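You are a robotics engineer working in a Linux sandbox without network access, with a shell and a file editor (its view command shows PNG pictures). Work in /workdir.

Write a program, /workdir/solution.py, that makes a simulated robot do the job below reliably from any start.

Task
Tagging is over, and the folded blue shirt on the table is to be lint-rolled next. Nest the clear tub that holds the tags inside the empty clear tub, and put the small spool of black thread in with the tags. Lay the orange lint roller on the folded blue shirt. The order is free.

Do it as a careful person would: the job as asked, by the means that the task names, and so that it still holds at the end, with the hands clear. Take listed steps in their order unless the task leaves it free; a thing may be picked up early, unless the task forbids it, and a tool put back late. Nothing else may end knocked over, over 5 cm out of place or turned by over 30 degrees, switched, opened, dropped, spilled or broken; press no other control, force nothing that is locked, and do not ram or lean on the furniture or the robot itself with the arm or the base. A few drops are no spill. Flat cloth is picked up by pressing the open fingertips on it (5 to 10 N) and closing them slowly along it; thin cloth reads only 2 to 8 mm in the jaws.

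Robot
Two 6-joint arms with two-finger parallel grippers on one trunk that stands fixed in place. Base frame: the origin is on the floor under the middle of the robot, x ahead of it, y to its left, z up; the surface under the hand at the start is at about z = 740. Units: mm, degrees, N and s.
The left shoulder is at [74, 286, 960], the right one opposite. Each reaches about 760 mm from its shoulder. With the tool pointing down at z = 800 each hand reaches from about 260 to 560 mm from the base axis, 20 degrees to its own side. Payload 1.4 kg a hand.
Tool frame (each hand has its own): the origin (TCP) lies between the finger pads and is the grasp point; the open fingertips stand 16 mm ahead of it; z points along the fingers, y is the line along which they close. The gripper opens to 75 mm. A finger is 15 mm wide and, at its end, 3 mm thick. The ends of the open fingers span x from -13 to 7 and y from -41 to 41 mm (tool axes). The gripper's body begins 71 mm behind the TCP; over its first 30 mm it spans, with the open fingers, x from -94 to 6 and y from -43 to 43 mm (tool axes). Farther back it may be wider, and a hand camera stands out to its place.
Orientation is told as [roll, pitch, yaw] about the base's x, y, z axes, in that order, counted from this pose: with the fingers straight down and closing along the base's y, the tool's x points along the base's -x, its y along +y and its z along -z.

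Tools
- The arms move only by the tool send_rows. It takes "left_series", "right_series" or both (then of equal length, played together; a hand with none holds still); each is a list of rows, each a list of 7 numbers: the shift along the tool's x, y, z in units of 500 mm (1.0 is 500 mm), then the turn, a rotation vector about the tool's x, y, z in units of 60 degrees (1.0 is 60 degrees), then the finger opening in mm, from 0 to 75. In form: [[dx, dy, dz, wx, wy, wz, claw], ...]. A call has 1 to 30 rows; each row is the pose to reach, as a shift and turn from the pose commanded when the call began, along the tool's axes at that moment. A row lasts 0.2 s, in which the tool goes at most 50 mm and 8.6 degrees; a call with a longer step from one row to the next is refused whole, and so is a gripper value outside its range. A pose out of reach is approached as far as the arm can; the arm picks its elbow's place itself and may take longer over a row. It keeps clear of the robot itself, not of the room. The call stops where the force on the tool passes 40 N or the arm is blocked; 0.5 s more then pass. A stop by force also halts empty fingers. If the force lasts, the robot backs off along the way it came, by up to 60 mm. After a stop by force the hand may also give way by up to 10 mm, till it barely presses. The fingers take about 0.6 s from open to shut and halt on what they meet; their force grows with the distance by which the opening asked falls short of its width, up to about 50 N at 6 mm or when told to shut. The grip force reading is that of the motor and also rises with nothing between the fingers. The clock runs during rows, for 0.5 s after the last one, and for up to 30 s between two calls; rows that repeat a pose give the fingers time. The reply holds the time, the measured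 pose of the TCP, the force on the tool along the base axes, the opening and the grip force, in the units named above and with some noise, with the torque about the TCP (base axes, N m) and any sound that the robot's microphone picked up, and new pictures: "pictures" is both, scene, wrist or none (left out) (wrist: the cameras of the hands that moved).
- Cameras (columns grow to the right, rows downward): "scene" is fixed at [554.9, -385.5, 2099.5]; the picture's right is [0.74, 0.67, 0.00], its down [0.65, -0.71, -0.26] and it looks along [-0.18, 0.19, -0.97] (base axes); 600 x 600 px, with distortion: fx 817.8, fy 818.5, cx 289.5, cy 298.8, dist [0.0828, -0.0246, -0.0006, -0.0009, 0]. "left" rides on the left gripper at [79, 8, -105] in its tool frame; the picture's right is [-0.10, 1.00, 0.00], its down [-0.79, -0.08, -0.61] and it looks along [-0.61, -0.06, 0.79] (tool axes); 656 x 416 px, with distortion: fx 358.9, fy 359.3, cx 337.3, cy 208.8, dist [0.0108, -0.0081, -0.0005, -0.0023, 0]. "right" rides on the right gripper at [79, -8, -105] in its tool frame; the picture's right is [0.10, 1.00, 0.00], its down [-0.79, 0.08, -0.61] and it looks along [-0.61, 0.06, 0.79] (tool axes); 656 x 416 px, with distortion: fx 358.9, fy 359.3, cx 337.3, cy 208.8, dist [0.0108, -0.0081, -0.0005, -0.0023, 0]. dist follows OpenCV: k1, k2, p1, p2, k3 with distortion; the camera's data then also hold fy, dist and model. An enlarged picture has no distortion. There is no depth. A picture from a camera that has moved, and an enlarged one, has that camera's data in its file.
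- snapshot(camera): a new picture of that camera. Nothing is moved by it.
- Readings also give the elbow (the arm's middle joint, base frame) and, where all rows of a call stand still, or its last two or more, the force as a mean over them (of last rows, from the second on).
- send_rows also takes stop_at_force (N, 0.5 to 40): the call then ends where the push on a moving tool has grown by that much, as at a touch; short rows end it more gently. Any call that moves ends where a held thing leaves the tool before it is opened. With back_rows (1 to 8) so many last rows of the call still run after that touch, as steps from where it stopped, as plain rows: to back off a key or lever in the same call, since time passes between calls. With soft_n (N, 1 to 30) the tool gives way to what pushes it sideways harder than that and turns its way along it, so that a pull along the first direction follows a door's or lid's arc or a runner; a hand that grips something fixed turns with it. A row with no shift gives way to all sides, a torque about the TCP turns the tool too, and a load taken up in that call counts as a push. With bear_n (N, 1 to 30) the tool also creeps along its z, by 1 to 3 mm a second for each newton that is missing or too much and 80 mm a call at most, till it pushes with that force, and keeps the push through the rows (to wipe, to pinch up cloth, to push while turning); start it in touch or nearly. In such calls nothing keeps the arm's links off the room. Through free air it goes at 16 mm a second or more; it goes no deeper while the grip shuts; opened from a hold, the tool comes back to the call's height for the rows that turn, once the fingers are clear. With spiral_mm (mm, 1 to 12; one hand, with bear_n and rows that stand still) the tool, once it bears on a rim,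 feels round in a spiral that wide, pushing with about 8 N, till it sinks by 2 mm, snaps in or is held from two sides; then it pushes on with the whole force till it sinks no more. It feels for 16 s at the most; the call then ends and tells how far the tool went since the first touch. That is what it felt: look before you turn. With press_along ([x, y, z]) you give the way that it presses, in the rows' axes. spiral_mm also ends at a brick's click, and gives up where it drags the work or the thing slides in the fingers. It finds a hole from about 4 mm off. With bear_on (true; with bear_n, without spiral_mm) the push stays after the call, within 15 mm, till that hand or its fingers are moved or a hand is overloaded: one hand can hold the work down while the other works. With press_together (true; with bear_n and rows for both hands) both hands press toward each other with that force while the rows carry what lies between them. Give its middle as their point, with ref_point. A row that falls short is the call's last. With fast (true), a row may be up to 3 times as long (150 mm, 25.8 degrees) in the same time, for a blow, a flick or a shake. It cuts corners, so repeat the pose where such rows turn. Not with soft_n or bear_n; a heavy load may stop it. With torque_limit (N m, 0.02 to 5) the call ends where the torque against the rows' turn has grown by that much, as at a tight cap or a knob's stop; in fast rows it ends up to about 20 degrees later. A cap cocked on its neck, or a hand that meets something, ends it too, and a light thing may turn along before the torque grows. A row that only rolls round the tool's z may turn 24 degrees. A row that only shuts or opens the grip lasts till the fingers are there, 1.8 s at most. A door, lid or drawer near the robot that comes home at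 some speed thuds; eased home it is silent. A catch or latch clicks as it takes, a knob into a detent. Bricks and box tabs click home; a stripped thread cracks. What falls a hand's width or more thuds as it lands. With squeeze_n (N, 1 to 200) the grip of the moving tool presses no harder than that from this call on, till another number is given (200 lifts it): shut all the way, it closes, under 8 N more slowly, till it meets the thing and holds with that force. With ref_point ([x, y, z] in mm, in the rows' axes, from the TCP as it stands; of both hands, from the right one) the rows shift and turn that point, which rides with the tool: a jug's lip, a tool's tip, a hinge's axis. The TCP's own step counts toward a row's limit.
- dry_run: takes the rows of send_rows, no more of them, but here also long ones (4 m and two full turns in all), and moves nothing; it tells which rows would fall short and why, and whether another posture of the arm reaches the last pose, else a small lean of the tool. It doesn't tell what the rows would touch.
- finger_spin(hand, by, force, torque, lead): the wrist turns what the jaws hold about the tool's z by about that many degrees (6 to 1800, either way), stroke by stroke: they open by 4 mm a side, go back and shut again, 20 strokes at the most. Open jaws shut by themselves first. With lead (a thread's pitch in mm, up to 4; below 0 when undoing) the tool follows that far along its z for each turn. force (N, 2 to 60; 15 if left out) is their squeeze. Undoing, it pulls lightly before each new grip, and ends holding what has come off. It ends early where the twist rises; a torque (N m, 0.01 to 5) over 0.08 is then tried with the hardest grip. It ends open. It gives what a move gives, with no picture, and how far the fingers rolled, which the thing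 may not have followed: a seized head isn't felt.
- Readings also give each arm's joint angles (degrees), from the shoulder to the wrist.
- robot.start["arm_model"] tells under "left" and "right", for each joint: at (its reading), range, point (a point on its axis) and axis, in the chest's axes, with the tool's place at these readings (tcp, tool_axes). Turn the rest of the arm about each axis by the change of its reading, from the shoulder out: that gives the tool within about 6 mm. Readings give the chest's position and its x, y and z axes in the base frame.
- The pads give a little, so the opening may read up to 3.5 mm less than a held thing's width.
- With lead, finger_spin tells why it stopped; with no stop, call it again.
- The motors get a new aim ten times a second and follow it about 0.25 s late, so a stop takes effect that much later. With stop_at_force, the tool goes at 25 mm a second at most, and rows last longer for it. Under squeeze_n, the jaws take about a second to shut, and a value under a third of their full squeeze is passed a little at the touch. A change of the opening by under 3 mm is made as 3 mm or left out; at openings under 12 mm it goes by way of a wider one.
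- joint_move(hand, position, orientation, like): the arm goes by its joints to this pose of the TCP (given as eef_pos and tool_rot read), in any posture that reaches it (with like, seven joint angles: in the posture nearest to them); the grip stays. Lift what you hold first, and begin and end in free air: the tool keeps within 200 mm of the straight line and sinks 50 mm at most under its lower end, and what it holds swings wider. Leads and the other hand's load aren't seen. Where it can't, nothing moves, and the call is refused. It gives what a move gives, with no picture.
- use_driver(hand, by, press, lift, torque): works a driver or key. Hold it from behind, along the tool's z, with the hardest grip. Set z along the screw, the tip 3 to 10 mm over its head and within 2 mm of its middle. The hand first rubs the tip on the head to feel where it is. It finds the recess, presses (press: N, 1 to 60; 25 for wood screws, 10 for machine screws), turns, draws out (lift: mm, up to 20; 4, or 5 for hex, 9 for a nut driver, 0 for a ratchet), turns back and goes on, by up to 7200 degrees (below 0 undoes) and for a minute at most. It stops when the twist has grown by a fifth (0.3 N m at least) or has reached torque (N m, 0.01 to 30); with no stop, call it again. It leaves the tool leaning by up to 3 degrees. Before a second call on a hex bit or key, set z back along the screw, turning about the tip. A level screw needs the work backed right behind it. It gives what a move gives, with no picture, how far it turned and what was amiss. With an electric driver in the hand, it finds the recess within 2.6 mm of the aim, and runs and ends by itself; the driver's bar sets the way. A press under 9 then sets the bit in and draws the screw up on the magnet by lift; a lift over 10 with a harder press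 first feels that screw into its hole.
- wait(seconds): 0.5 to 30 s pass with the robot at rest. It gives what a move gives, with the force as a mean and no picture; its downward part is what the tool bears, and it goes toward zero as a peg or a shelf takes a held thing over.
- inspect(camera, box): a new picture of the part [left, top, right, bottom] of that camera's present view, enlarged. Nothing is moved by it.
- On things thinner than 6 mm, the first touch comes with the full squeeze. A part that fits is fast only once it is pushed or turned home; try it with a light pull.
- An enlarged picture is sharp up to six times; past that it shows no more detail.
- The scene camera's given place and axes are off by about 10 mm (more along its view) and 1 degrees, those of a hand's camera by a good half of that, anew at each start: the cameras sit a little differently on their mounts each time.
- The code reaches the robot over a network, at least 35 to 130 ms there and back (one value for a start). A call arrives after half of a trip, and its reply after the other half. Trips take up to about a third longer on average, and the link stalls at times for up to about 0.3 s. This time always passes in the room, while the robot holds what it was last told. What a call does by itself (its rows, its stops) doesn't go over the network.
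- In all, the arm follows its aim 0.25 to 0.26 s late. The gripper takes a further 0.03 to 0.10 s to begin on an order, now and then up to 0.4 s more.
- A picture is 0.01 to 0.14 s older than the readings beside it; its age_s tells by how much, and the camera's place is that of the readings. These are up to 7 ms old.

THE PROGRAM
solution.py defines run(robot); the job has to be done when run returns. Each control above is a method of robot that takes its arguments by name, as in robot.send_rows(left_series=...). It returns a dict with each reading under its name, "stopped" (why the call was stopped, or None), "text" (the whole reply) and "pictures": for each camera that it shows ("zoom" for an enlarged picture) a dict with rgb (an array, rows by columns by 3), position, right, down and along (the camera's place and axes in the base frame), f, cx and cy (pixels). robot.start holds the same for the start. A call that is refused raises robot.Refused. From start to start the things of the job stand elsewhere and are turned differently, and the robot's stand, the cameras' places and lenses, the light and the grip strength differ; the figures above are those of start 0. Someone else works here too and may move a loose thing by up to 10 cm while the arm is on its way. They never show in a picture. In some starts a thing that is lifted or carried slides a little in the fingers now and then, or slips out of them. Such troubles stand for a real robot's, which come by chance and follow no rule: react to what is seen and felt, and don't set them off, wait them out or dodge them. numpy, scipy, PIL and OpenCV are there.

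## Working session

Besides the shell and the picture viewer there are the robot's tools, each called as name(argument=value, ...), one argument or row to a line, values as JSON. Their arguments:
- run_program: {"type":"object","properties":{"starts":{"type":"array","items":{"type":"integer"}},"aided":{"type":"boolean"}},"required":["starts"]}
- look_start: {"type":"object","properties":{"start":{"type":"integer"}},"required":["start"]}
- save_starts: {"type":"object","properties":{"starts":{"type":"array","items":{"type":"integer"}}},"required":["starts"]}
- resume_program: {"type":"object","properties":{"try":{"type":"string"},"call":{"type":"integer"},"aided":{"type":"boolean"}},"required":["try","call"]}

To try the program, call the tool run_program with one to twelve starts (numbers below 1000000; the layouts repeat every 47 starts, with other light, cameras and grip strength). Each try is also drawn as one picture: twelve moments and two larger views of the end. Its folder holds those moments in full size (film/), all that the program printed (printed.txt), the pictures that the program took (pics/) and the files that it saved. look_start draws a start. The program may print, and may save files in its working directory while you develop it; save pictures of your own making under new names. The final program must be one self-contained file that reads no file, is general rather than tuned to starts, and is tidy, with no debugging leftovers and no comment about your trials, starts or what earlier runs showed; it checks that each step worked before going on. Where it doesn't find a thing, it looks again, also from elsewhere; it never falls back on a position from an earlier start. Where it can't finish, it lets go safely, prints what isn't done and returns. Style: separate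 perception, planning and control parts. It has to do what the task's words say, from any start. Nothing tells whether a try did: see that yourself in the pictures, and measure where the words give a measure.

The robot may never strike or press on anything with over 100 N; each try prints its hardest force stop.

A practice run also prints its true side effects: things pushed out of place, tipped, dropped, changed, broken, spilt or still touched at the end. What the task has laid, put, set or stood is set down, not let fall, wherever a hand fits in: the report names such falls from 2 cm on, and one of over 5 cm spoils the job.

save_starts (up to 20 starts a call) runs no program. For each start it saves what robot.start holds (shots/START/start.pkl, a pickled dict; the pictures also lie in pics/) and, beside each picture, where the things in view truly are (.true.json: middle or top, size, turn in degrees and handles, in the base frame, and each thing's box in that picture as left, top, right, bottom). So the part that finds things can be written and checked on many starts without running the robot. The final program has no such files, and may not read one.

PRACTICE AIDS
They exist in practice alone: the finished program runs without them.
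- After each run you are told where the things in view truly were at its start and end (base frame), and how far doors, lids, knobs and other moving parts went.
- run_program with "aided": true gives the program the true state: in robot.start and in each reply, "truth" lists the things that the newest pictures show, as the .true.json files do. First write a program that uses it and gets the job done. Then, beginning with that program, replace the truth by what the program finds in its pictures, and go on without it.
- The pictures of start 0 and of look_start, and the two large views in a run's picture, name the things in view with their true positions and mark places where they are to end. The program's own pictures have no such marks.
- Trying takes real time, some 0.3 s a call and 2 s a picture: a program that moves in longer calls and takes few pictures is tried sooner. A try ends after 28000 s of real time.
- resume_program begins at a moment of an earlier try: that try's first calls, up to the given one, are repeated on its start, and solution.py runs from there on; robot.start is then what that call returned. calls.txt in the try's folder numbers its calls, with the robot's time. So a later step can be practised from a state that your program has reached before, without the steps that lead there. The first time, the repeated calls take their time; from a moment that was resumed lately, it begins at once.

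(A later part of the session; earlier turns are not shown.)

run_program(
  starts=[152,154,156,157,158,159,160,161,162,163],
)

```text
start 152: the program ran to its end; ended at 269 s after 181 calls; force stops 0; side effects: none; picture: runs/030_start152/film.png
truly, at the start (base frame, mm): tag tub middle [367.0, -186.0, 765.0], turned -173.0 degrees; lower plastic tub top [395.0, 166.0, 742.0], turned 159.0 degrees; thread spool middle [330.0, -318.0, 761.0], turned 43.0 degrees; tag tub top [367.0, -186.0, 742.0], turned -173.0 degrees; lint roller middle [627.0, -148.0, 763.0], turned -177.0 degrees; folded blue shirt middle [453.0, -531.0, 742.0], its own corners [[560.0, -486.0, 741.0], [568.0, -539.0, 741.0], [534.0, -443.0, 742.0], [558.0, -588.0, 743.0]], 30% lying open; tag string middle [341.0, -227.0, 748.0]; hank of tag string middle [383.0, -239.0, 753.0]; length of tag string middle [354.0, -127.0, 744.0]; bare black tag card middle [358.0, -204.0, 746.0], turned -174.0 degrees; bare black tag card middle [358.0, -206.0, 745.0], turned -170.0 degrees; strung brown hang tag middle [369.0, -197.0, 747.0], turned 92.0 degrees; bare black tag card middle [355.0, -182.0, 745.0], turned -172.0 degrees; bare black tag card middle [354.0, -176.0, 743.0], turned -172.0 degrees; tag string middle [390.0, -138.0, 746.0]; lower plastic tub middle [395.0, 166.0, 765.0], turned 159.0 degrees
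truly, at the end (base frame, mm): tag tub middle [393.0, 161.0, 781.0], turned 159.0 degrees; lower plastic tub top [393.0, 163.0, 742.0], turned 159.0 degrees; thread spool middle [361.0, 146.0, 776.0], turned -6.0 degrees; tag tub top [393.0, 161.0, 758.0], turned 159.0 degrees; lint roller middle [459.0, -526.0, 765.0], turned 108.0 degrees; folded blue shirt middle [453.0, -531.0, 742.0], its own corners [[560.0, -486.0, 741.0], [568.0, -539.0, 741.0], [534.0, -443.0, 742.0], [558.0, -588.0, 743.0]], 30% lying open; sticky roll middle [377.0, -553.0, 767.0], turned to 69.8 degrees (shut 0.0, open 360.0); shirt button middle [401.0, -539.0, 744.0], turned -81.0 degrees
truly, parts that move: sticky roll turns from 0 (shut) to 360 (open) degrees: -5.9 at the start, -5.9 to 73 on the way, 69.8 at the end
Trouble: the tag tub hangs badly in the fingers.
Trouble: the roller isn't seen where it was.
The job is done.
real 866 s, cpu 131 s

start 154: the program ran to its end; ended at 213 s after 148 calls; force stops 0; side effects: none; picture: runs/030_start154/film.png
truly, at the start (base frame, mm): tag tub middle [450.0, -40.0, 765.0], turned -90.0 degrees; lower plastic tub top [387.0, 183.0, 742.0], turned -156.0 degrees; thread spool middle [307.0, -199.0, 761.0], turned 19.0 degrees; tag tub top [450.0, -40.0, 742.0], turned -90.0 degrees; lint roller middle [554.0, -193.0, 763.0], turned -92.0 degrees; folded blue shirt middle [453.0, -431.0, 742.0], its own corners [[560.0, -387.0, 741.0], [568.0, -439.0, 741.0], [534.0, -343.0, 742.0], [558.0, -488.0, 743.0]], 30% lying open; length of tag string middle [390.0, -45.0, 744.0]; bare black tag card middle [438.0, -52.0, 743.0], turned -90.0 degrees; bare black tag card middle [444.0, -52.0, 745.0],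 turned -90.0 degrees; strung black hang tag middle [427.0, -40.0, 747.0], turned -5.0 degrees; tag string middle [487.0, -72.0, 748.0]; bare black tag card middle [467.0, -52.0, 746.0], turned -91.0 degrees; strung brown hang tag middle [461.0, -40.0, 747.0], turned 175.0 degrees; tag string middle [405.0, -11.0, 746.0]; lower plastic tub middle [387.0, 183.0, 765.0], turned -156.0 degrees; shirt button middle [400.0, -439.0, 744.0], turned -81.0 degrees
truly, at the end (base frame, mm): tag tub middle [389.0, 184.0, 781.0], turned -156.0 degrees; lower plastic tub top [389.0, 184.0, 742.0], turned -156.0 degrees; thread spool middle [392.0, 183.0, 785.0], turned -48.0 degrees; tag tub top [389.0, 184.0, 758.0], turned -156.0 degrees; lint roller middle [461.0, -432.0, 766.0], turned -100.0 degrees; folded blue shirt middle [453.0, -431.0, 742.0], its own corners [[560.0, -387.0, 741.0], [568.0, -439.0, 741.0], [534.0, -343.0, 742.0], [558.0, -488.0, 743.0]], 30% lying open; shirt button middle [401.0, -440.0, 744.0], turned -81.0 degrees; shirt button middle [497.0, -424.0, 746.0], turned -81.0 degrees; length of tag string middle [357.0, 238.0, 759.0]
truly, parts that move: sticky roll turns from 0 (shut) to 360 (open) degrees: -5.9 at the start, -28 to -5.9 on the way, -27.7 at the end
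Trouble: the spool isn't seen where it was.
The job is done.
real 709 s, cpu 107 s

start 156: the program ran to its end; ended at 416 s after 254 calls; force stops 0; side effects: none; picture: runs/030_start156/film.png
truly, at the start (base frame, mm): tag tub middle [509.0, -56.0, 765.0], turned 84.0 degrees; lower plastic tub top [437.0, 162.0, 742.0], turned -65.0 degrees; thread spool middle [352.0, -137.0, 761.0], turned -81.0 degrees; tag tub top [509.0, -56.0, 742.0], turned 84.0 degrees; lint roller middle [510.0, -249.0, 763.0], turned -83.0 degrees; folded blue shirt middle [503.0, -481.0, 742.0], its own corners [[610.0, -437.0, 741.0], [618.0, -489.0, 741.0], [584.0, -393.0, 742.0], [608.0, -538.0, 743.0]], 30% lying open; hank of tag string middle [453.0, -60.0, 753.0]; lower plastic tub middle [437.0, 162.0, 765.0], turned -65.0 degrees; strung brown hang tag middle [498.0, -55.0, 747.0], turned -11.0 degrees; bare black tag card middle [493.0, -43.0, 746.0], turned 83.0 degrees; bare black tag card middle [491.0, -43.0, 745.0], turned 87.0 degrees; bare black tag card middle [492.0, -44.0, 743.0], turned 84.0 degrees; tag string middle [475.0, -21.0, 748.0]; sticky roll middle [595.0, -238.0, 763.0], turned to -5.9 degrees (shut 0.0, open 360.0); tag string middle [551.0, -89.0, 746.0]; strung black hang tag middle [531.0, -58.0, 747.0], turned 170.0 degrees
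truly, at the end (base frame, mm): tag tub middle [439.0, 155.0, 781.0], turned 114.0 degrees; lower plastic tub top [440.0, 156.0, 742.0], turned -66.0 degrees; thread spool middle [428.0, 179.0, 783.0], turned -27.0 degrees; tag tub top [439.0, 155.0, 758.0], turned 114.0 degrees; lint roller middle [508.0, -479.0, 766.0], turned -100.0 degrees; folded blue shirt middle [503.0, -481.0, 742.0], its own corners [[610.0, -436.0, 741.0], [618.0, -489.0, 741.0], [584.0, -393.0, 742.0], [608.0, -538.0, 743.0]], 30% lying open; shirt button middle [451.0, -490.0, 744.0], turned -81.0 degrees
truly, parts that move: sticky roll turns from 0 (shut) to 360 (open) degrees: -5.9 at the start, -235.5 to -5.9 on the way, -235.5 at the end; kitchen scale tare button slides from 0 (shut) to 2 (open) mm: -0 at the start, -0 to -0 on the way, -0 at the end
Trouble: the roller isn't seen where it was.
The job is done.
real 971 s, cpu 203 s

start 157: the program ran to its end; ended at 241 s after 160 calls; force stops 0; side effects: none; picture: runs/030_start157/film.png
truly, at the start (base frame, mm): tag tub middle [407.0, -70.0, 765.0], turned 159.0 degrees; lower plastic tub top [569.0, 214.0, 742.0], turned 131.0 degrees; thread spool middle [360.0, -272.0, 761.0], turned -141.0 degrees; tag tub top [407.0, -70.0, 742.0], turned 159.0 degrees; lint roller middle [675.0, -39.0, 763.0], turned -176.0 degrees; folded blue shirt middle [503.0, -481.0, 742.0], its own corners [[610.0, -437.0, 741.0], [618.0, -489.0, 741.0], [584.0, -393.0, 742.0], [608.0, -538.0, 743.0]], 30% lying open; tag string middle [365.0, -94.0, 748.0]; bare black tag card middle [401.0, -55.0, 743.0], turned 160.0 degrees; bare black tag card middle [390.0, -82.0, 746.0], turned 158.0 degrees; length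 of tag string middle [423.0, -12.0, 744.0]; strung black hang tag middle [415.0, -49.0, 747.0], turned -115.0 degrees; bare black tag card middle [390.0, -84.0, 745.0], turned 161.0 degrees; hank of tag string middle [396.0, -125.0, 753.0]; strung brown hang tag middle [403.0, -81.0, 747.0], turned 64.0 degrees; tag string middle [449.0, -38.0, 746.0]; shirt button middle [450.0, -489.0, 744.0], turned -81.0 degrees
truly, at the end (base frame, mm): tag tub middle [569.0, 214.0, 781.0], turned 132.0 degrees; lower plastic tub top [569.0, 214.0, 742.0], turned 132.0 degrees; thread spool middle [547.0, 231.0, 777.0], turned -122.0 degrees; tag tub top [569.0, 214.0, 758.0], turned 132.0 degrees; lint roller middle [505.0, -481.0, 766.0], turned 108.0 degrees; folded blue shirt middle [503.0, -481.0, 742.0], its own corners [[610.0, -437.0, 741.0], [618.0, -489.0, 741.0], [584.0, -393.0, 742.0], [608.0, -538.0, 743.0]], 30% lying open; sticky roll middle [424.0, -507.0, 767.0], turned to -13.1 degrees (shut 0.0, open 360.0)
truly, parts that move: sticky roll turns from 0 (shut) to 360 (open) degrees: -6 at the start, -14.7 to -4 on the way, -13.1 at the end
The job is done.
real 845 s, cpu 107 s

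start 158: the program ran to its end; ended at 200 s after 141 calls; force stops 0; side effects: none; picture: runs/030_start158/film.png
truly, at the start (base frame, mm): tag tub middle [545.0, -105.0, 765.0], turned 94.0 degrees; lower plastic tub top [465.0, 86.0, 742.0], turned -172.0 degrees; thread spool middle [326.0, -168.0, 761.0], turned -26.0 degrees; tag tub top [545.0, -105.0, 742.0], turned 94.0 degrees; lint roller middle [541.0, -318.0, 763.0], turned -91.0 degrees; folded blue shirt middle [453.0, -531.0, 742.0], its own corners [[560.0, -487.0, 741.0], [568.0, -539.0, 741.0], [534.0, -443.0, 742.0], [558.0, -588.0, 743.0]], 30% lying open; lower plastic tub middle [465.0, 86.0, 765.0], turned -172.0 degrees; tag string middle [506.0, -77.0, 748.0]; hank of tag string middle [491.0, -118.0, 753.0]; shirt button middle [400.0, -539.0, 744.0], turned -81.0 degrees; bare black tag card middle [525.0, -95.0, 745.0], turned 96.0 degrees; bare black tag card middle [527.0, -95.0, 746.0], turned 93.0 degrees; strung brown hang tag middle [534.0, -106.0, 747.0], turned -1.0 degrees; shirt button middle [497.0, -524.0, 746.0], turned -81.0 degrees; bare black tag card middle [556.0, -93.0, 743.0], turned 94.0 degrees; strung black hang tag middle [568.0, -104.0, 747.0], turned 179.0 degrees
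truly, at the end (base frame, mm): tag tub middle [467.0, 89.0, 781.0], turned -172.0 degrees; lower plastic tub top [469.0, 89.0, 742.0], turned -172.0 degrees; thread spool middle [467.0, 89.0, 785.0], turned 73.0 degrees; tag tub top [467.0, 89.0, 758.0], turned -172.0 degrees; lint roller middle [460.0, -534.0, 766.0], turned -99.0 degrees; folded blue shirt middle [453.0, -531.0, 742.0], its own corners [[560.0, -487.0, 741.0], [568.0, -539.0, 741.0], [534.0, -443.0, 742.0], [558.0, -588.0, 743.0]], 30% lying open; shirt button middle [401.0, -540.0, 744.0], turned -81.0 degrees; shirt button middle [497.0, -524.0, 746.0], turned -81.0 degrees; sticky roll middle [545.0, -547.0, 767.0], turned to -71.3 degrees (shut 0.0, open 360.0)
truly, parts that move: sticky roll turns from 0 (shut) to 360 (open) degrees: -5.9 at the start, -72.4 to -5.9 on the way, -71.3 at the end
The job is done.
real 676 s, cpu 93 s

start 159: the program ran to its end; ended at 179 s after 125 calls; force stops 0; side effects: none; picture: runs/030_start159/film.png
truly, at the start (base frame, mm): tag tub middle [438.0, -91.0, 765.0], turned 87.0 degrees; lower plastic tub top [352.0, 202.0, 742.0], turned -16.0 degrees; thread spool middle [334.0, -340.0, 761.0], turned -95.0 degrees; tag tub top [438.0, -91.0, 742.0], turned 87.0 degrees; lint roller middle [675.0, -83.0, 763.0], turned 169.0 degrees; folded blue shirt middle [453.0, -481.0, 742.0], its own corners [[560.0, -437.0, 741.0], [568.0, -489.0, 741.0], [534.0, -393.0, 742.0], [558.0, -538.0, 743.0]], 30% lying open; tag string middle [402.0, -58.0, 748.0]; hank of tag string middle [383.0, -97.0, 753.0]; lower plastic tub middle [352.0, 202.0, 765.0], turned -16.0 degrees; bare black tag card middle [422.0, -79.0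, 746.0], turned 86.0 degrees; bare black tag card middle [420.0, -79.0, 745.0], turned 89.0 degrees; strung brown hang tag middle [427.0, -91.0, 747.0], turned -8.0 degrees; bare black tag card middle [451.0, -80.0, 743.0], turned 88.0 degrees; strung black hang tag middle [461.0, -92.0, 747.0], turned 173.0 degrees; length of tag string middle [498.0, -88.0, 744.0]; tag string middle [481.0, -122.0, 746.0]
truly, at the end (base frame, mm): tag tub middle [358.0, 201.0, 781.0], turned 164.0 degrees; lower plastic tub top [360.0, 199.0, 742.0], turned -16.0 degrees; thread spool middle [351.0, 205.0, 785.0], turned -21.0 degrees; tag tub top [358.0, 201.0, 758.0], turned 164.0 degrees; lint roller middle [457.0, -481.0, 765.0], turned 105.0 degrees; folded blue shirt middle [452.0, -480.0, 742.0], its own corners [[560.0, -437.0, 741.0], [568.0, -489.0, 741.0], [535.0, -393.0, 742.0], [557.0, -538.0, 743.0]], 29% lying open; sticky roll middle [374.0, -504.0, 767.0], turned to -26.4 degrees (shut 0.0, open 360.0); shirt button middle [400.0, -486.0, 744.0], turned -84.0 degrees; length of tag string middle [362.0, 265.0, 759.0]
truly, parts that move: sticky roll turns from 0 (shut) to 360 (open) degrees: -5.9 at the start, -28 to -5.9 on the way, -26.4 at the end
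The job is done.
real 557 s, cpu 83 s

start 160: the program ran to its end; ended at 190 s after 131 calls; force stops 0; side effects: none; picture: runs/030_start160/film.png
truly, at the start (base frame, mm): tag tub middle [411.0, -168.0, 765.0], turned 179.0 degrees; lower plastic tub top [405.0, 65.0, 742.0], turned -6.0 degrees; thread spool middle [314.0, -208.0, 761.0], turned 11.0 degrees; tag tub top [411.0, -168.0, 742.0], turned 179.0 degrees; lint roller middle [629.0, -147.0, 763.0], turned 176.0 degrees; folded blue shirt middle [453.0, -531.0, 742.0], its own corners [[560.0, -487.0, 741.0], [568.0, -539.0, 741.0], [534.0, -443.0, 742.0], [558.0, -588.0, 743.0]], 30% lying open; tag string middle [379.0, -205.0, 748.0]; lower plastic tub middle [405.0, 65.0, 765.0], turned -6.0 degrees; hank of tag string middle [419.0, -223.0, 753.0]; bare black tag card middle [399.0, -185.0, 746.0], turned 178.0 degrees; bare black tag card middle [399.0, -187.0, 745.0], turned -179.0 degrees; strung brown hang tag middle [411.0, -179.0, 747.0], turned 84.0 degrees; bare black tag card middle [400.0, -156.0, 743.0], turned 179.0 degrees; strung black hang tag middle [411.0, -146.0, 747.0], turned -96.0 degrees; length of tag string middle [407.0, -108.0, 744.0]; tag string middle [440.0, -124.0, 746.0]
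truly, at the end (base frame, mm): tag tub middle [404.0, 64.0, 781.0], turned 174.0 degrees; lower plastic tub top [405.0, 65.0, 742.0], turned -6.0 degrees; thread spool middle [391.0, 67.0, 785.0], turned 3.0 degrees; tag tub top [404.0, 64.0, 758.0], turned 174.0 degrees; lint roller middle [455.0, -526.0, 765.0], turned 108.0 degrees; folded blue shirt middle [453.0, -532.0, 742.0], its own corners [[559.0, -487.0, 741.0], [568.0, -539.0, 741.0], [533.0, -444.0, 742.0], [558.0, -588.0, 743.0]], 30% lying open; sticky roll middle [373.0, -552.0, 767.0], turned to -13.5 degrees (shut 0.0, open 360.0); shirt button middle [401.0, -542.0, 744.0], turned -80.0 degrees
truly, parts that move: sticky roll turns from 0 (shut) to 360 (open) degrees: -5.9 at the start, -14.1 to -5.9 on the way, -13.5 at the end
The job is done.
real 706 s, cpu 81 s

start 161: the program ran to its end; ended at 213 s after 150 calls; force stops 0; side effects: none; picture: runs/030_start161/film.png
truly, at the start (base frame, mm): tag tub middle [427.0, -12.0, 765.0], turned 81.0 degrees; lower plastic tub top [493.0, 242.0, 742.0], turned 79.0 degrees; thread spool middle [335.0, -120.0, 761.0], turned -167.0 degrees; tag tub top [427.0, -12.0, 742.0], turned 81.0 degrees; lint roller middle [528.0, -194.0, 763.0], turned -106.0 degrees; folded blue shirt middle [453.0, -431.0, 742.0], its own corners [[560.0, -387.0, 741.0], [568.0, -439.0, 741.0], [534.0, -343.0, 742.0], [558.0, -488.0, 743.0]], 30% lying open; hank of tag string middle [371.0, -13.0, 753.0]; tag string middle [395.0, 25.0, 748.0]; bare black tag card middle [412.0, 2.0, 746.0], turned 80.0 degrees; bare black tag card middle [410.0, 2.0, 745.0], turned 84.0 degrees; strung brown hang tag middle [416.0, -10.0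, 747.0], turned -13.0 degrees; bare black tag card middle [441.0, -3.0, 743.0], turned 82.0 degrees; strung black hang tag middle [449.0, -15.0, 747.0], turned 167.0 degrees; tag string middle [467.0, -47.0, 746.0]; length of tag string middle [488.0, -16.0, 744.0]; lower plastic tub middle [493.0, 242.0, 765.0], turned 79.0 degrees
truly, at the end (base frame, mm): tag tub middle [493.0, 244.0, 781.0], turned 78.0 degrees; lower plastic tub top [493.0, 245.0, 742.0], turned 78.0 degrees; thread spool middle [496.0, 257.0, 785.0], turned -161.0 degrees; tag tub top [493.0, 244.0, 758.0], turned 78.0 degrees; lint roller middle [461.0, -433.0, 766.0], turned -100.0 degrees; folded blue shirt middle [453.0, -431.0, 742.0], its own corners [[560.0, -387.0, 741.0], [568.0, -439.0, 741.0], [534.0, -343.0, 742.0], [558.0, -488.0, 743.0]], 30% lying open; shirt button middle [401.0, -440.0, 744.0], turned -81.0 degrees; shirt button middle [497.0, -424.0, 746.0], turned -81.0 degrees
truly, parts that move: sticky roll turns from 0 (shut) to 360 (open) degrees: -5.9 at the start, -5.9 to 221.3 on the way, 191 at the end
Trouble: the roller isn't seen where it was.
The job is done.
real 708 s, cpu 114 s

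start 162: the program ran to its end; ended at 183 s after 130 calls; force stops 0; side effects: none; picture: runs/030_start162/film.png
truly, at the start (base frame, mm): tag tub middle [382.0, -21.0, 765.0], turned 24.0 degrees; lower plastic tub top [434.0, 205.0, 742.0], turned -114.0 degrees; thread spool middle [329.0, -218.0, 761.0], turned -158.0 degrees; tag tub top [382.0, -21.0, 742.0], turned 24.0 degrees; lint roller middle [639.0, -47.0, 763.0], turned 165.0 degrees; folded blue shirt middle [453.0, -481.0, 742.0], its own corners [[560.0, -437.0, 741.0], [568.0, -489.0, 741.0], [534.0, -393.0, 742.0], [558.0, -538.0, 743.0]], 30% lying open; hank of tag string middle [352.0, 26.0, 753.0]; tag string middle [374.0, -73.0, 746.0]; length of tag string middle [411.0, -74.0, 744.0]; strung brown hang tag middle [377.0, -11.0, 747.0], turned -71.0 degrees; bare black tag card middle [386.0, -1.0, 746.0], turned 22.0 degrees; tag string middle [396.0, 26.0, 748.0]; bare black tag card middle [385.0, 1.0, 745.0], turned 26.0 degrees; strung black hang tag middle [391.0, -42.0, 747.0], turned 109.0 degrees; bare black tag card middle [395.0, -22.0, 745.0], turned 24.0 degrees; bare black tag card middle [397.0, -27.0, 743.0], turned 24.0 degrees
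truly, at the end (base frame, mm): tag tub middle [432.0, 208.0, 781.0], turned 65.0 degrees; lower plastic tub top [434.0, 209.0, 742.0], turned -115.0 degrees; thread spool middle [428.0, 201.0, 785.0], turned -123.0 degrees; tag tub top [432.0, 208.0, 758.0], turned 65.0 degrees; lint roller middle [454.0, -477.0, 765.0], turned 99.0 degrees; folded blue shirt middle [453.0, -480.0, 742.0], its own corners [[560.0, -437.0, 741.0], [568.0, -489.0, 741.0], [534.0, -393.0, 742.0], [557.0, -538.0, 743.0]], 29% lying open; sticky roll middle [369.0, -490.0, 767.0], turned to -26.8 degrees (shut 0.0, open 360.0); shirt button middle [400.0, -488.0, 744.0], turned -80.0 degrees
truly, parts that move: sticky roll turns from 0 (shut) to 360 (open) degrees: -5.7 at the start, -27.3 to 5.5 on the way, -26.8 at the end
The job is done.
real 582 s, cpu 81 s

start 163: the program ran to its end; ended at 189 s after 134 calls; force stops 0; side effects: none; picture: runs/030_start163/film.png
truly, at the start (base frame, mm): tag tub middle [485.0, -1.0, 765.0], turned -137.0 degrees; lower plastic tub top [372.0, 229.0, 742.0], turned -164.0 degrees; thread spool middle [289.0, -128.0, 761.0], turned -17.0 degrees; tag tub top [485.0, -1.0, 742.0], turned -137.0 degrees; lint roller middle [467.0, -190.0, 763.0], turned -90.0 degrees; folded blue shirt middle [403.0, -431.0, 742.0], its own corners [[510.0, -387.0, 741.0], [518.0, -439.0, 741.0], [484.0, -343.0, 742.0], [508.0, -488.0, 743.0]], 30% lying open; lower plastic tub middle [372.0, 229.0, 765.0], turned -164.0 degrees; length of tag string middle [439.0, 39.0, 744.0]; shirt button middle [350.0, -439.0, 744.0], turned -81.0 degrees; tag string middle [474.0, 50.0, 746.0]; strung black hang tag middle [469.0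, 15.0, 747.0], turned -51.0 degrees; bare black tag card middle [468.0, 0.0, 743.0], turned -136.0 degrees; shirt button middle [447.0, -424.0, 746.0], turned -81.0 degrees; bare black tag card middle [473.0, -5.0, 745.0], turned -136.0 degrees; sticky roll middle [552.0, -190.0, 763.0], turned to -5.9 degrees (shut 0.0, open 360.0); strung brown hang tag middle [493.0, -9.0, 747.0], turned 128.0 degrees
truly, at the end (base frame, mm): tag tub middle [380.0, 226.0, 781.0], turned -165.0 degrees; lower plastic tub top [379.0, 226.0, 742.0], turned -165.0 degrees; thread spool middle [372.0, 223.0, 785.0], turned -20.0 degrees; tag tub top [380.0, 226.0, 758.0], turned -165.0 degrees; lint roller middle [411.0, -427.0, 766.0], turned -98.0 degrees; folded blue shirt middle [403.0, -431.0, 742.0], its own corners [[510.0, -387.0, 741.0], [518.0, -439.0, 741.0], [484.0, -343.0, 742.0], [508.0, -488.0, 743.0]], 30% lying open; shirt button middle [351.0, -440.0, 744.0], turned -81.0 degrees; shirt button middle [447.0, -424.0, 746.0], turned -81.0 degrees; sticky roll middle [496.0, -439.0, 767.0], turned to -24.1 degrees (shut 0.0, open 360.0); length of tag string middle [356.0, 284.0, 760.0]; tag string middle [393.0, 274.0, 763.0]; strung black hang tag middle [374.0, 247.0, 763.0], turned -79.0 degrees
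truly, parts that move: sticky roll turns from 0 (shut) to 360 (open) degrees: -5.9 at the start, -24.1 to -5.9 on the way, -24.1 at the end
The job is done.
real 643 s, cpu 92 s
```

```bash
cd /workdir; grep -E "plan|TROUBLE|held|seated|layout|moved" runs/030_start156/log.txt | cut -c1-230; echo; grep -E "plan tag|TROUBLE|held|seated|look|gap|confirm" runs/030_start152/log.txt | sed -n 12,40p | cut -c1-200
```

```text
@11 layout {empty tub: [440.6 158.0 740.0], tag tub: [512.7 -61.2 740.0], spool: [355.5 -143.0 761.2], roller: [599.0 -242.8 740.0], shirt: [492.5 -474.7]} (False False False)
@11 plan spool right Move False 0.10 28.0 tilt 8.0 [339.1 -126.3 767.6] [497.5 -48.0 769.2] (861.0 861.0 861.0 861.0)
@49 layout {empty tub: [440.6 158.0 740.0], tag tub: [512.7 -61.2 740.0], spool: [512.9 -58.7 769.2], roller: [599.0 -242.8 740.0], shirt: [492.5 -474.7]} (True False False)
@49 plan tag tub left Nesting False 1.18 5.5 tilt 20.5 [503.9 11.3 788.3] [426.5 171.5 761.5] (878.0 882.0 882.0 882.0)
@53 plan tag tub left Nesting False 1.14 5.5 tilt 20.5 [503.9 11.3 788.3] [426.2 171.0 761.5] (878.0 882.0 882.0 882.0)
@68 held [0.1 0.7 -2.6] [0.9 0.1 -0.8] 0.81 0.96
@73 held [0.2 0.9 -3.2] [0.8 0.3 -0.7] 0.74 1.00
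@76 held [-0.3 0.7 -0.9] [1.5 0.1 -1.2] 0.82 0.97
@81 held [-2.7 0.4 0.1] [1.7 0.4 -1.0] 0.79 0.99
@81 seated [-1.7 -2.3 0.4] 0.58
@129 layout {empty tub: [443.1 151.5 740.0], tag tub: [443.1 151.5 756.0], roller: [599.0 -242.8 740.0], shirt: [492.5 -474.7], spool: [426.8 182.4 785.2]} (True True False)
@129 plan roller right Laying False 0.69 26.0 tilt 12.0 [477.5 -243.8 766.5] [576.2 -489.4 744.0] (819.0 819.0 819.0 819.0 819.0)
@140 TROUBLE the roller isn't seen where it was
@184 layout {empty tub: [443.1 151.5 740.0], tag tub: [443.1 151.5 756.0], roller: [682.8 -239.2 740.0], shirt: [492.5 -474.7], spool: [427.1 182.5 785.2]} (True True False)
@184 plan roller right Laying False 1.16 26.0 tilt 24.0 [569.8 -188.1 766.3] [576.2 -489.4 744.0] (818.0 819.0 819.0 819.0 819.0)
@254 layout {empty tub: [443.1 151.5 740.0], tag tub: [443.1 151.5 756.0], roller: [597.7 -502.1 740.0], shirt: [492.5 -474.7], spool: [427.2 182.5 785.2]} (True True True)

@31 look right 0.91 [-0.1 -2.1 0.7] 0.37 left 1.08 3
@31 confirm tag tub [0.8 2.4 0.0] 0.50 0.95 0.69
@32 gap 25.0 (3.4 0.50 0.80)
@47 plan tag tub right Nesting False 1.49 5.5 tilt 27.1 [313.1 -186.6 788.1] [399.0 175.0 761.5] (819.0 843.0 881.0 881.0 881.0 881.0)
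@51 look right 0.84 [0.0 -2.7 0.6] 0.55 left 0.51 4
@51 confirm empty tub [-0.1 -1.1 0.0] 0.50 0.96 0.62
@51 plan tag tub right Nesting False 1.49 5.5 tilt 27.1 [313.1 -186.6 788.1] [399.1 175.5 761.5] (819.0 843.0 881.0 881.0 881.0 881.0)
@55 look right 0.00 [0.0 0.0 0.0] 0.00 left 0.00 5
@55 confirm tag tub [-3.7 2.5 0.0] 0.00 0.91 0.38
@59 look right 0.00 [0.0 0.0 0.0] 0.00 left 0.00 6
@59 confirm tag tub [-2.5 -0.2 0.0] 0.50 0.92 0.35
@64 gap 5.2 (1.10 -0.20 -0.20)
@65 gap 4.1 (-0.60 0.80 -2.20)
@67 look right None [0.0 0.0 0.0] 0.00 left 0.00 6
@67 held [-8.1 1.0 -2.6] [14.3 0.9 -7.3] 0.74 0.99
@74 TROUBLE the tag tub hangs badly in the fingers
@83 plan tag tub right Nesting False 3.0 5.5 tilt 13.0 [365.5 -272.6 787.6] [399.0 175.0 761.5] (819.0 820.0 881.0 881.0 881.0 881.0)
@87 look right 0.83 [1.7 0.6 1.2] 0.56 left 0.75 7
@87 confirm empty tub [0.3 0.6 0.0] 0.50 0.97 0.71
@87 plan tag tub right Nesting False 3.0 5.5 tilt 13.0 [365.5 -272.6 787.6] [398.7 174.6 761.5] (819.0 820.0 881.0 881.0 881.0 881.0)
@91 look right 0.80 [-0.5 -1.9 -1.0] 0.11 left 1.66 7
@91 confirm tag tub [0.9 2.5 0.0] 0.00 0.96 0.69
@95 look right 0.71 [-0.5 -2.2 -0.1] 0.20 left 1.87 7
@95 confirm tag tub [-0.0 0.5 0.0] 0.50 0.96 0.60
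@99 gap 5.4 (-0.70 -0.50 2.40)
@100 gap 5.4 (-1.20 0.40 -2.20)
@102 look right None [0.0 0.0 0.0] 0.00 left 0.00 7
@102 held [1.6 -0.4 0.9] [-1.8 -1.3 -1.5] 0.81 0.99
@103 gap 5.4 (-3.6 -4.3 -1.90)
```

```bash
cd /workdir; for s in 154 161 152 156; do echo == $s; grep -B9 -A6 "TROUBLE the \(spool\|roller\)" runs/030_start$s/log.txt | cut -c1-200 | grep -v "tubs\|sight"; done
```

```text
== 154
@11 look right 0.80 [2.4 -6.5 5.6] 6.2 left 0.46 1
@11 layout {empty tub: [387.0 184.0 740.0], tag tub: [450.1 -38.8 740.0], spool: [306.5 -200.2 761.2], roller: [641.1 -192.7 740.0], shirt: [438.4 -458.0]} (False False False)
@11 plan spool right Move False 0.00 28.0 tilt 0.00 [288.3 -227.9 767.2] [431.5 -64.0 769.2] (859.0 861.0 861.0 861.0)
@15 look right 0.71 [0.8 -2.2 -1.2] 1.35 left 0.51 1
@15 confirm spool [0.1 1.2 0.0] 0.02 0.95 1.00
@19 look right 0.65 [0.4 -0.7 -0.1] 0.04 left 0.43 1
@19 confirm spool [-3.6 13.1 0.0] 0.00 0.13 1.00
@19 spool (([312.3 -294.1 761.2] True 1.11) ([395.1 -78.7 762.0] False 0.22) ([206.5 -263.1 761.2] True 0.20))
@22 TROUBLE the spool isn't seen where it was
@31 spool (([312.6 -294.8 761.2] True 0.95) ([476.9 -63.4 769.2] True 0.52) ([437.4 -48.3 769.2] True 0.43))
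@31 roller ([622.1 -218.3] 0.88 0.27)
@31 layout {empty tub: [387.0 184.0 740.0], tag tub: [450.1 -38.8 740.0], spool: [331.8 -270.0 761.2], roller: [641.1 -192.7 740.0], shirt: [438.5 -458.0]} (False False False)
@31 plan spool right Move False 0.00 28.0 tilt 0.00 [313.4 -297.7 767.2] [431.5 -64.0 769.2] (799.0 860.0 861.0 861.0 861.0)
@35 look right 0.82 [-0.7 -0.1 -1.0] 0.28 left 0.70 1
== 161
@95 layout {empty tub: [492.7 248.1 740.0], tag tub: [492.7 248.1 756.0], spool: [495.9 260.8 785.2], roller: [612.0 -216.0 740.0], shirt: [443.6 -447.6]} (True True False)
@95 plan roller right Laying False 0.66 26.0 tilt 12.0 [493.6 -203.4 766.5] [527.3 -462.3 744.0] (819.0 819.0 819.0 819.0)
@99 look right 0.92 [-0.1 1.9 -1.2] 0.28 left 0.79 2
@99 confirm roller [-1.1 -0.5 0.0] 0.65 0.91 0.93
@99 handle 0.28
@103 look right 0.69 [0.3 1.6 -1.1] 0.08 left 1.12 3
@103 confirm roller [0.3 7.6 0.0] 2.64 0.00 0.00
@103 handle 0.04
@103 roller None
@106 TROUBLE the roller isn't seen where it was
@115 pair [471.7 232.2 751.8] 0.20 0.92 1.00 [473.1 231.4] 0.94 1.00
@115 spool (([476.1 243.8 785.2] True 1.08) ([474.9 246.5 778.0] True 1.02) ([327.8 -464.7 754.0] False 0.38))
@115 roller ([506.5 -206.8] 0.90 0.26)
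@115 layout {empty tub: [492.7 248.1 740.0], tag tub: [492.7 248.1 756.0], spool: [495.9 260.9 785.2], roller: [522.8 -189.9 740.0], shirt: [443.6 -447.6]} (True True False)
@115 plan roller right Laying False 0.66 26.0 tilt 12.0 [404.2 -178.2 766.5] [527.3 -462.3 744.0] (819.0 819.0 819.0 819.0 819.0)
== 152
@127 layout {empty tub: [392.5 160.1 740.0], tag tub: [392.5 160.1 756.0], spool: [360.4 141.9 778.0], roller: [628.3 -237.2 740.0], shirt: [461.6 -520.6]} (True True False)
@127 plan roller right Laying False 0.79 26.0 tilt 22.0 [633.1 -135.7 769.0] [381.7 -549.6 744.0] (821.0 821.0 821.0 821.0 821.0 821.0 821.0)
@131 look right 0.92 [-0.1 -1.6 -1.3] 0.18 left 0.73 7
@131 confirm roller [12.3 5.4 0.0] 4.0 0.00 0.00
@131 handle 0.30
@135 look right 0.85 [0.0 -0.9 -0.4] 0.09 left 0.58 7
@135 confirm roller [10.2 -6.5 0.0] 6.0 0.00 0.00
@135 handle 0.21
@135 roller None
@138 TROUBLE the roller isn't seen where it was
@147 pair [399.2 169.3 759.6] 3.7 0.93 0.88 [397.7 172.0] 0.93 0.90
@147 spool (([365.0 152.3 778.0] False 0.68) ([433.5 194.7 778.0] False 0.44) ([364.9 155.6 778.0] False 0.40))
@147 roller ([605.2 -192.6] 0.80 0.27)
@147 layout {empty tub: [392.5 160.1 740.0], tag tub: [392.5 160.1 756.0], spool: [360.4 142.0 778.0], roller: [599.1 -203.9 740.0], shirt: [461.6 -520.6]} (True True False)
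@147 plan roller right Laying False 0.85 26.0 tilt 11.0 [558.1 -115.9 768.5] [381.8 -549.6 744.0] (821.0 821.0 821.0 821.0 821.0 821.0 821.0)
== 156
@129 layout {empty tub: [443.1 151.5 740.0], tag tub: [443.1 151.5 756.0], roller: [599.0 -242.8 740.0], shirt: [492.5 -474.7], spool: [426.8 182.4 785.2]} (True True False)
@129 plan roller right Laying False 0.69 26.0 tilt 12.0 [477.5 -243.8 766.5] [576.2 -489.4 744.0] (819.0 819.0 819.0 819.0 819.0)
@133 look right 0.87 [-2.0 1.6 0.3] 0.26 left 1.83 7
@133 confirm roller [-0.8 1.8 0.0] 0.44 0.84 1.00
@133 handle 0.28
@137 look right 0.74 [-0.9 1.4 0.2] 0.19 left 1.33 7
@137 confirm roller [-1.7 -12.3 0.0] 5.2 0.22 0.93
@137 handle 0.08
@137 roller None
@140 TROUBLE the roller isn't seen where it was
@149 pair [425.9 161.9 763.7] 2.28 0.94 0.96 [429.1 166.2] 0.92 0.94
@149 spool (([415.7 197.7 778.0] True 0.57) ([414.0 196.2 785.2] True 0.55) ([470.8 139.8 778.0] False 0.51))
@149 roller ([666.7 -226.9] 0.91 0.28)
@158 pair [427.1 163.3 759.3] 2.56 0.94 0.96 [429.3 165.8] 0.93 0.94
```

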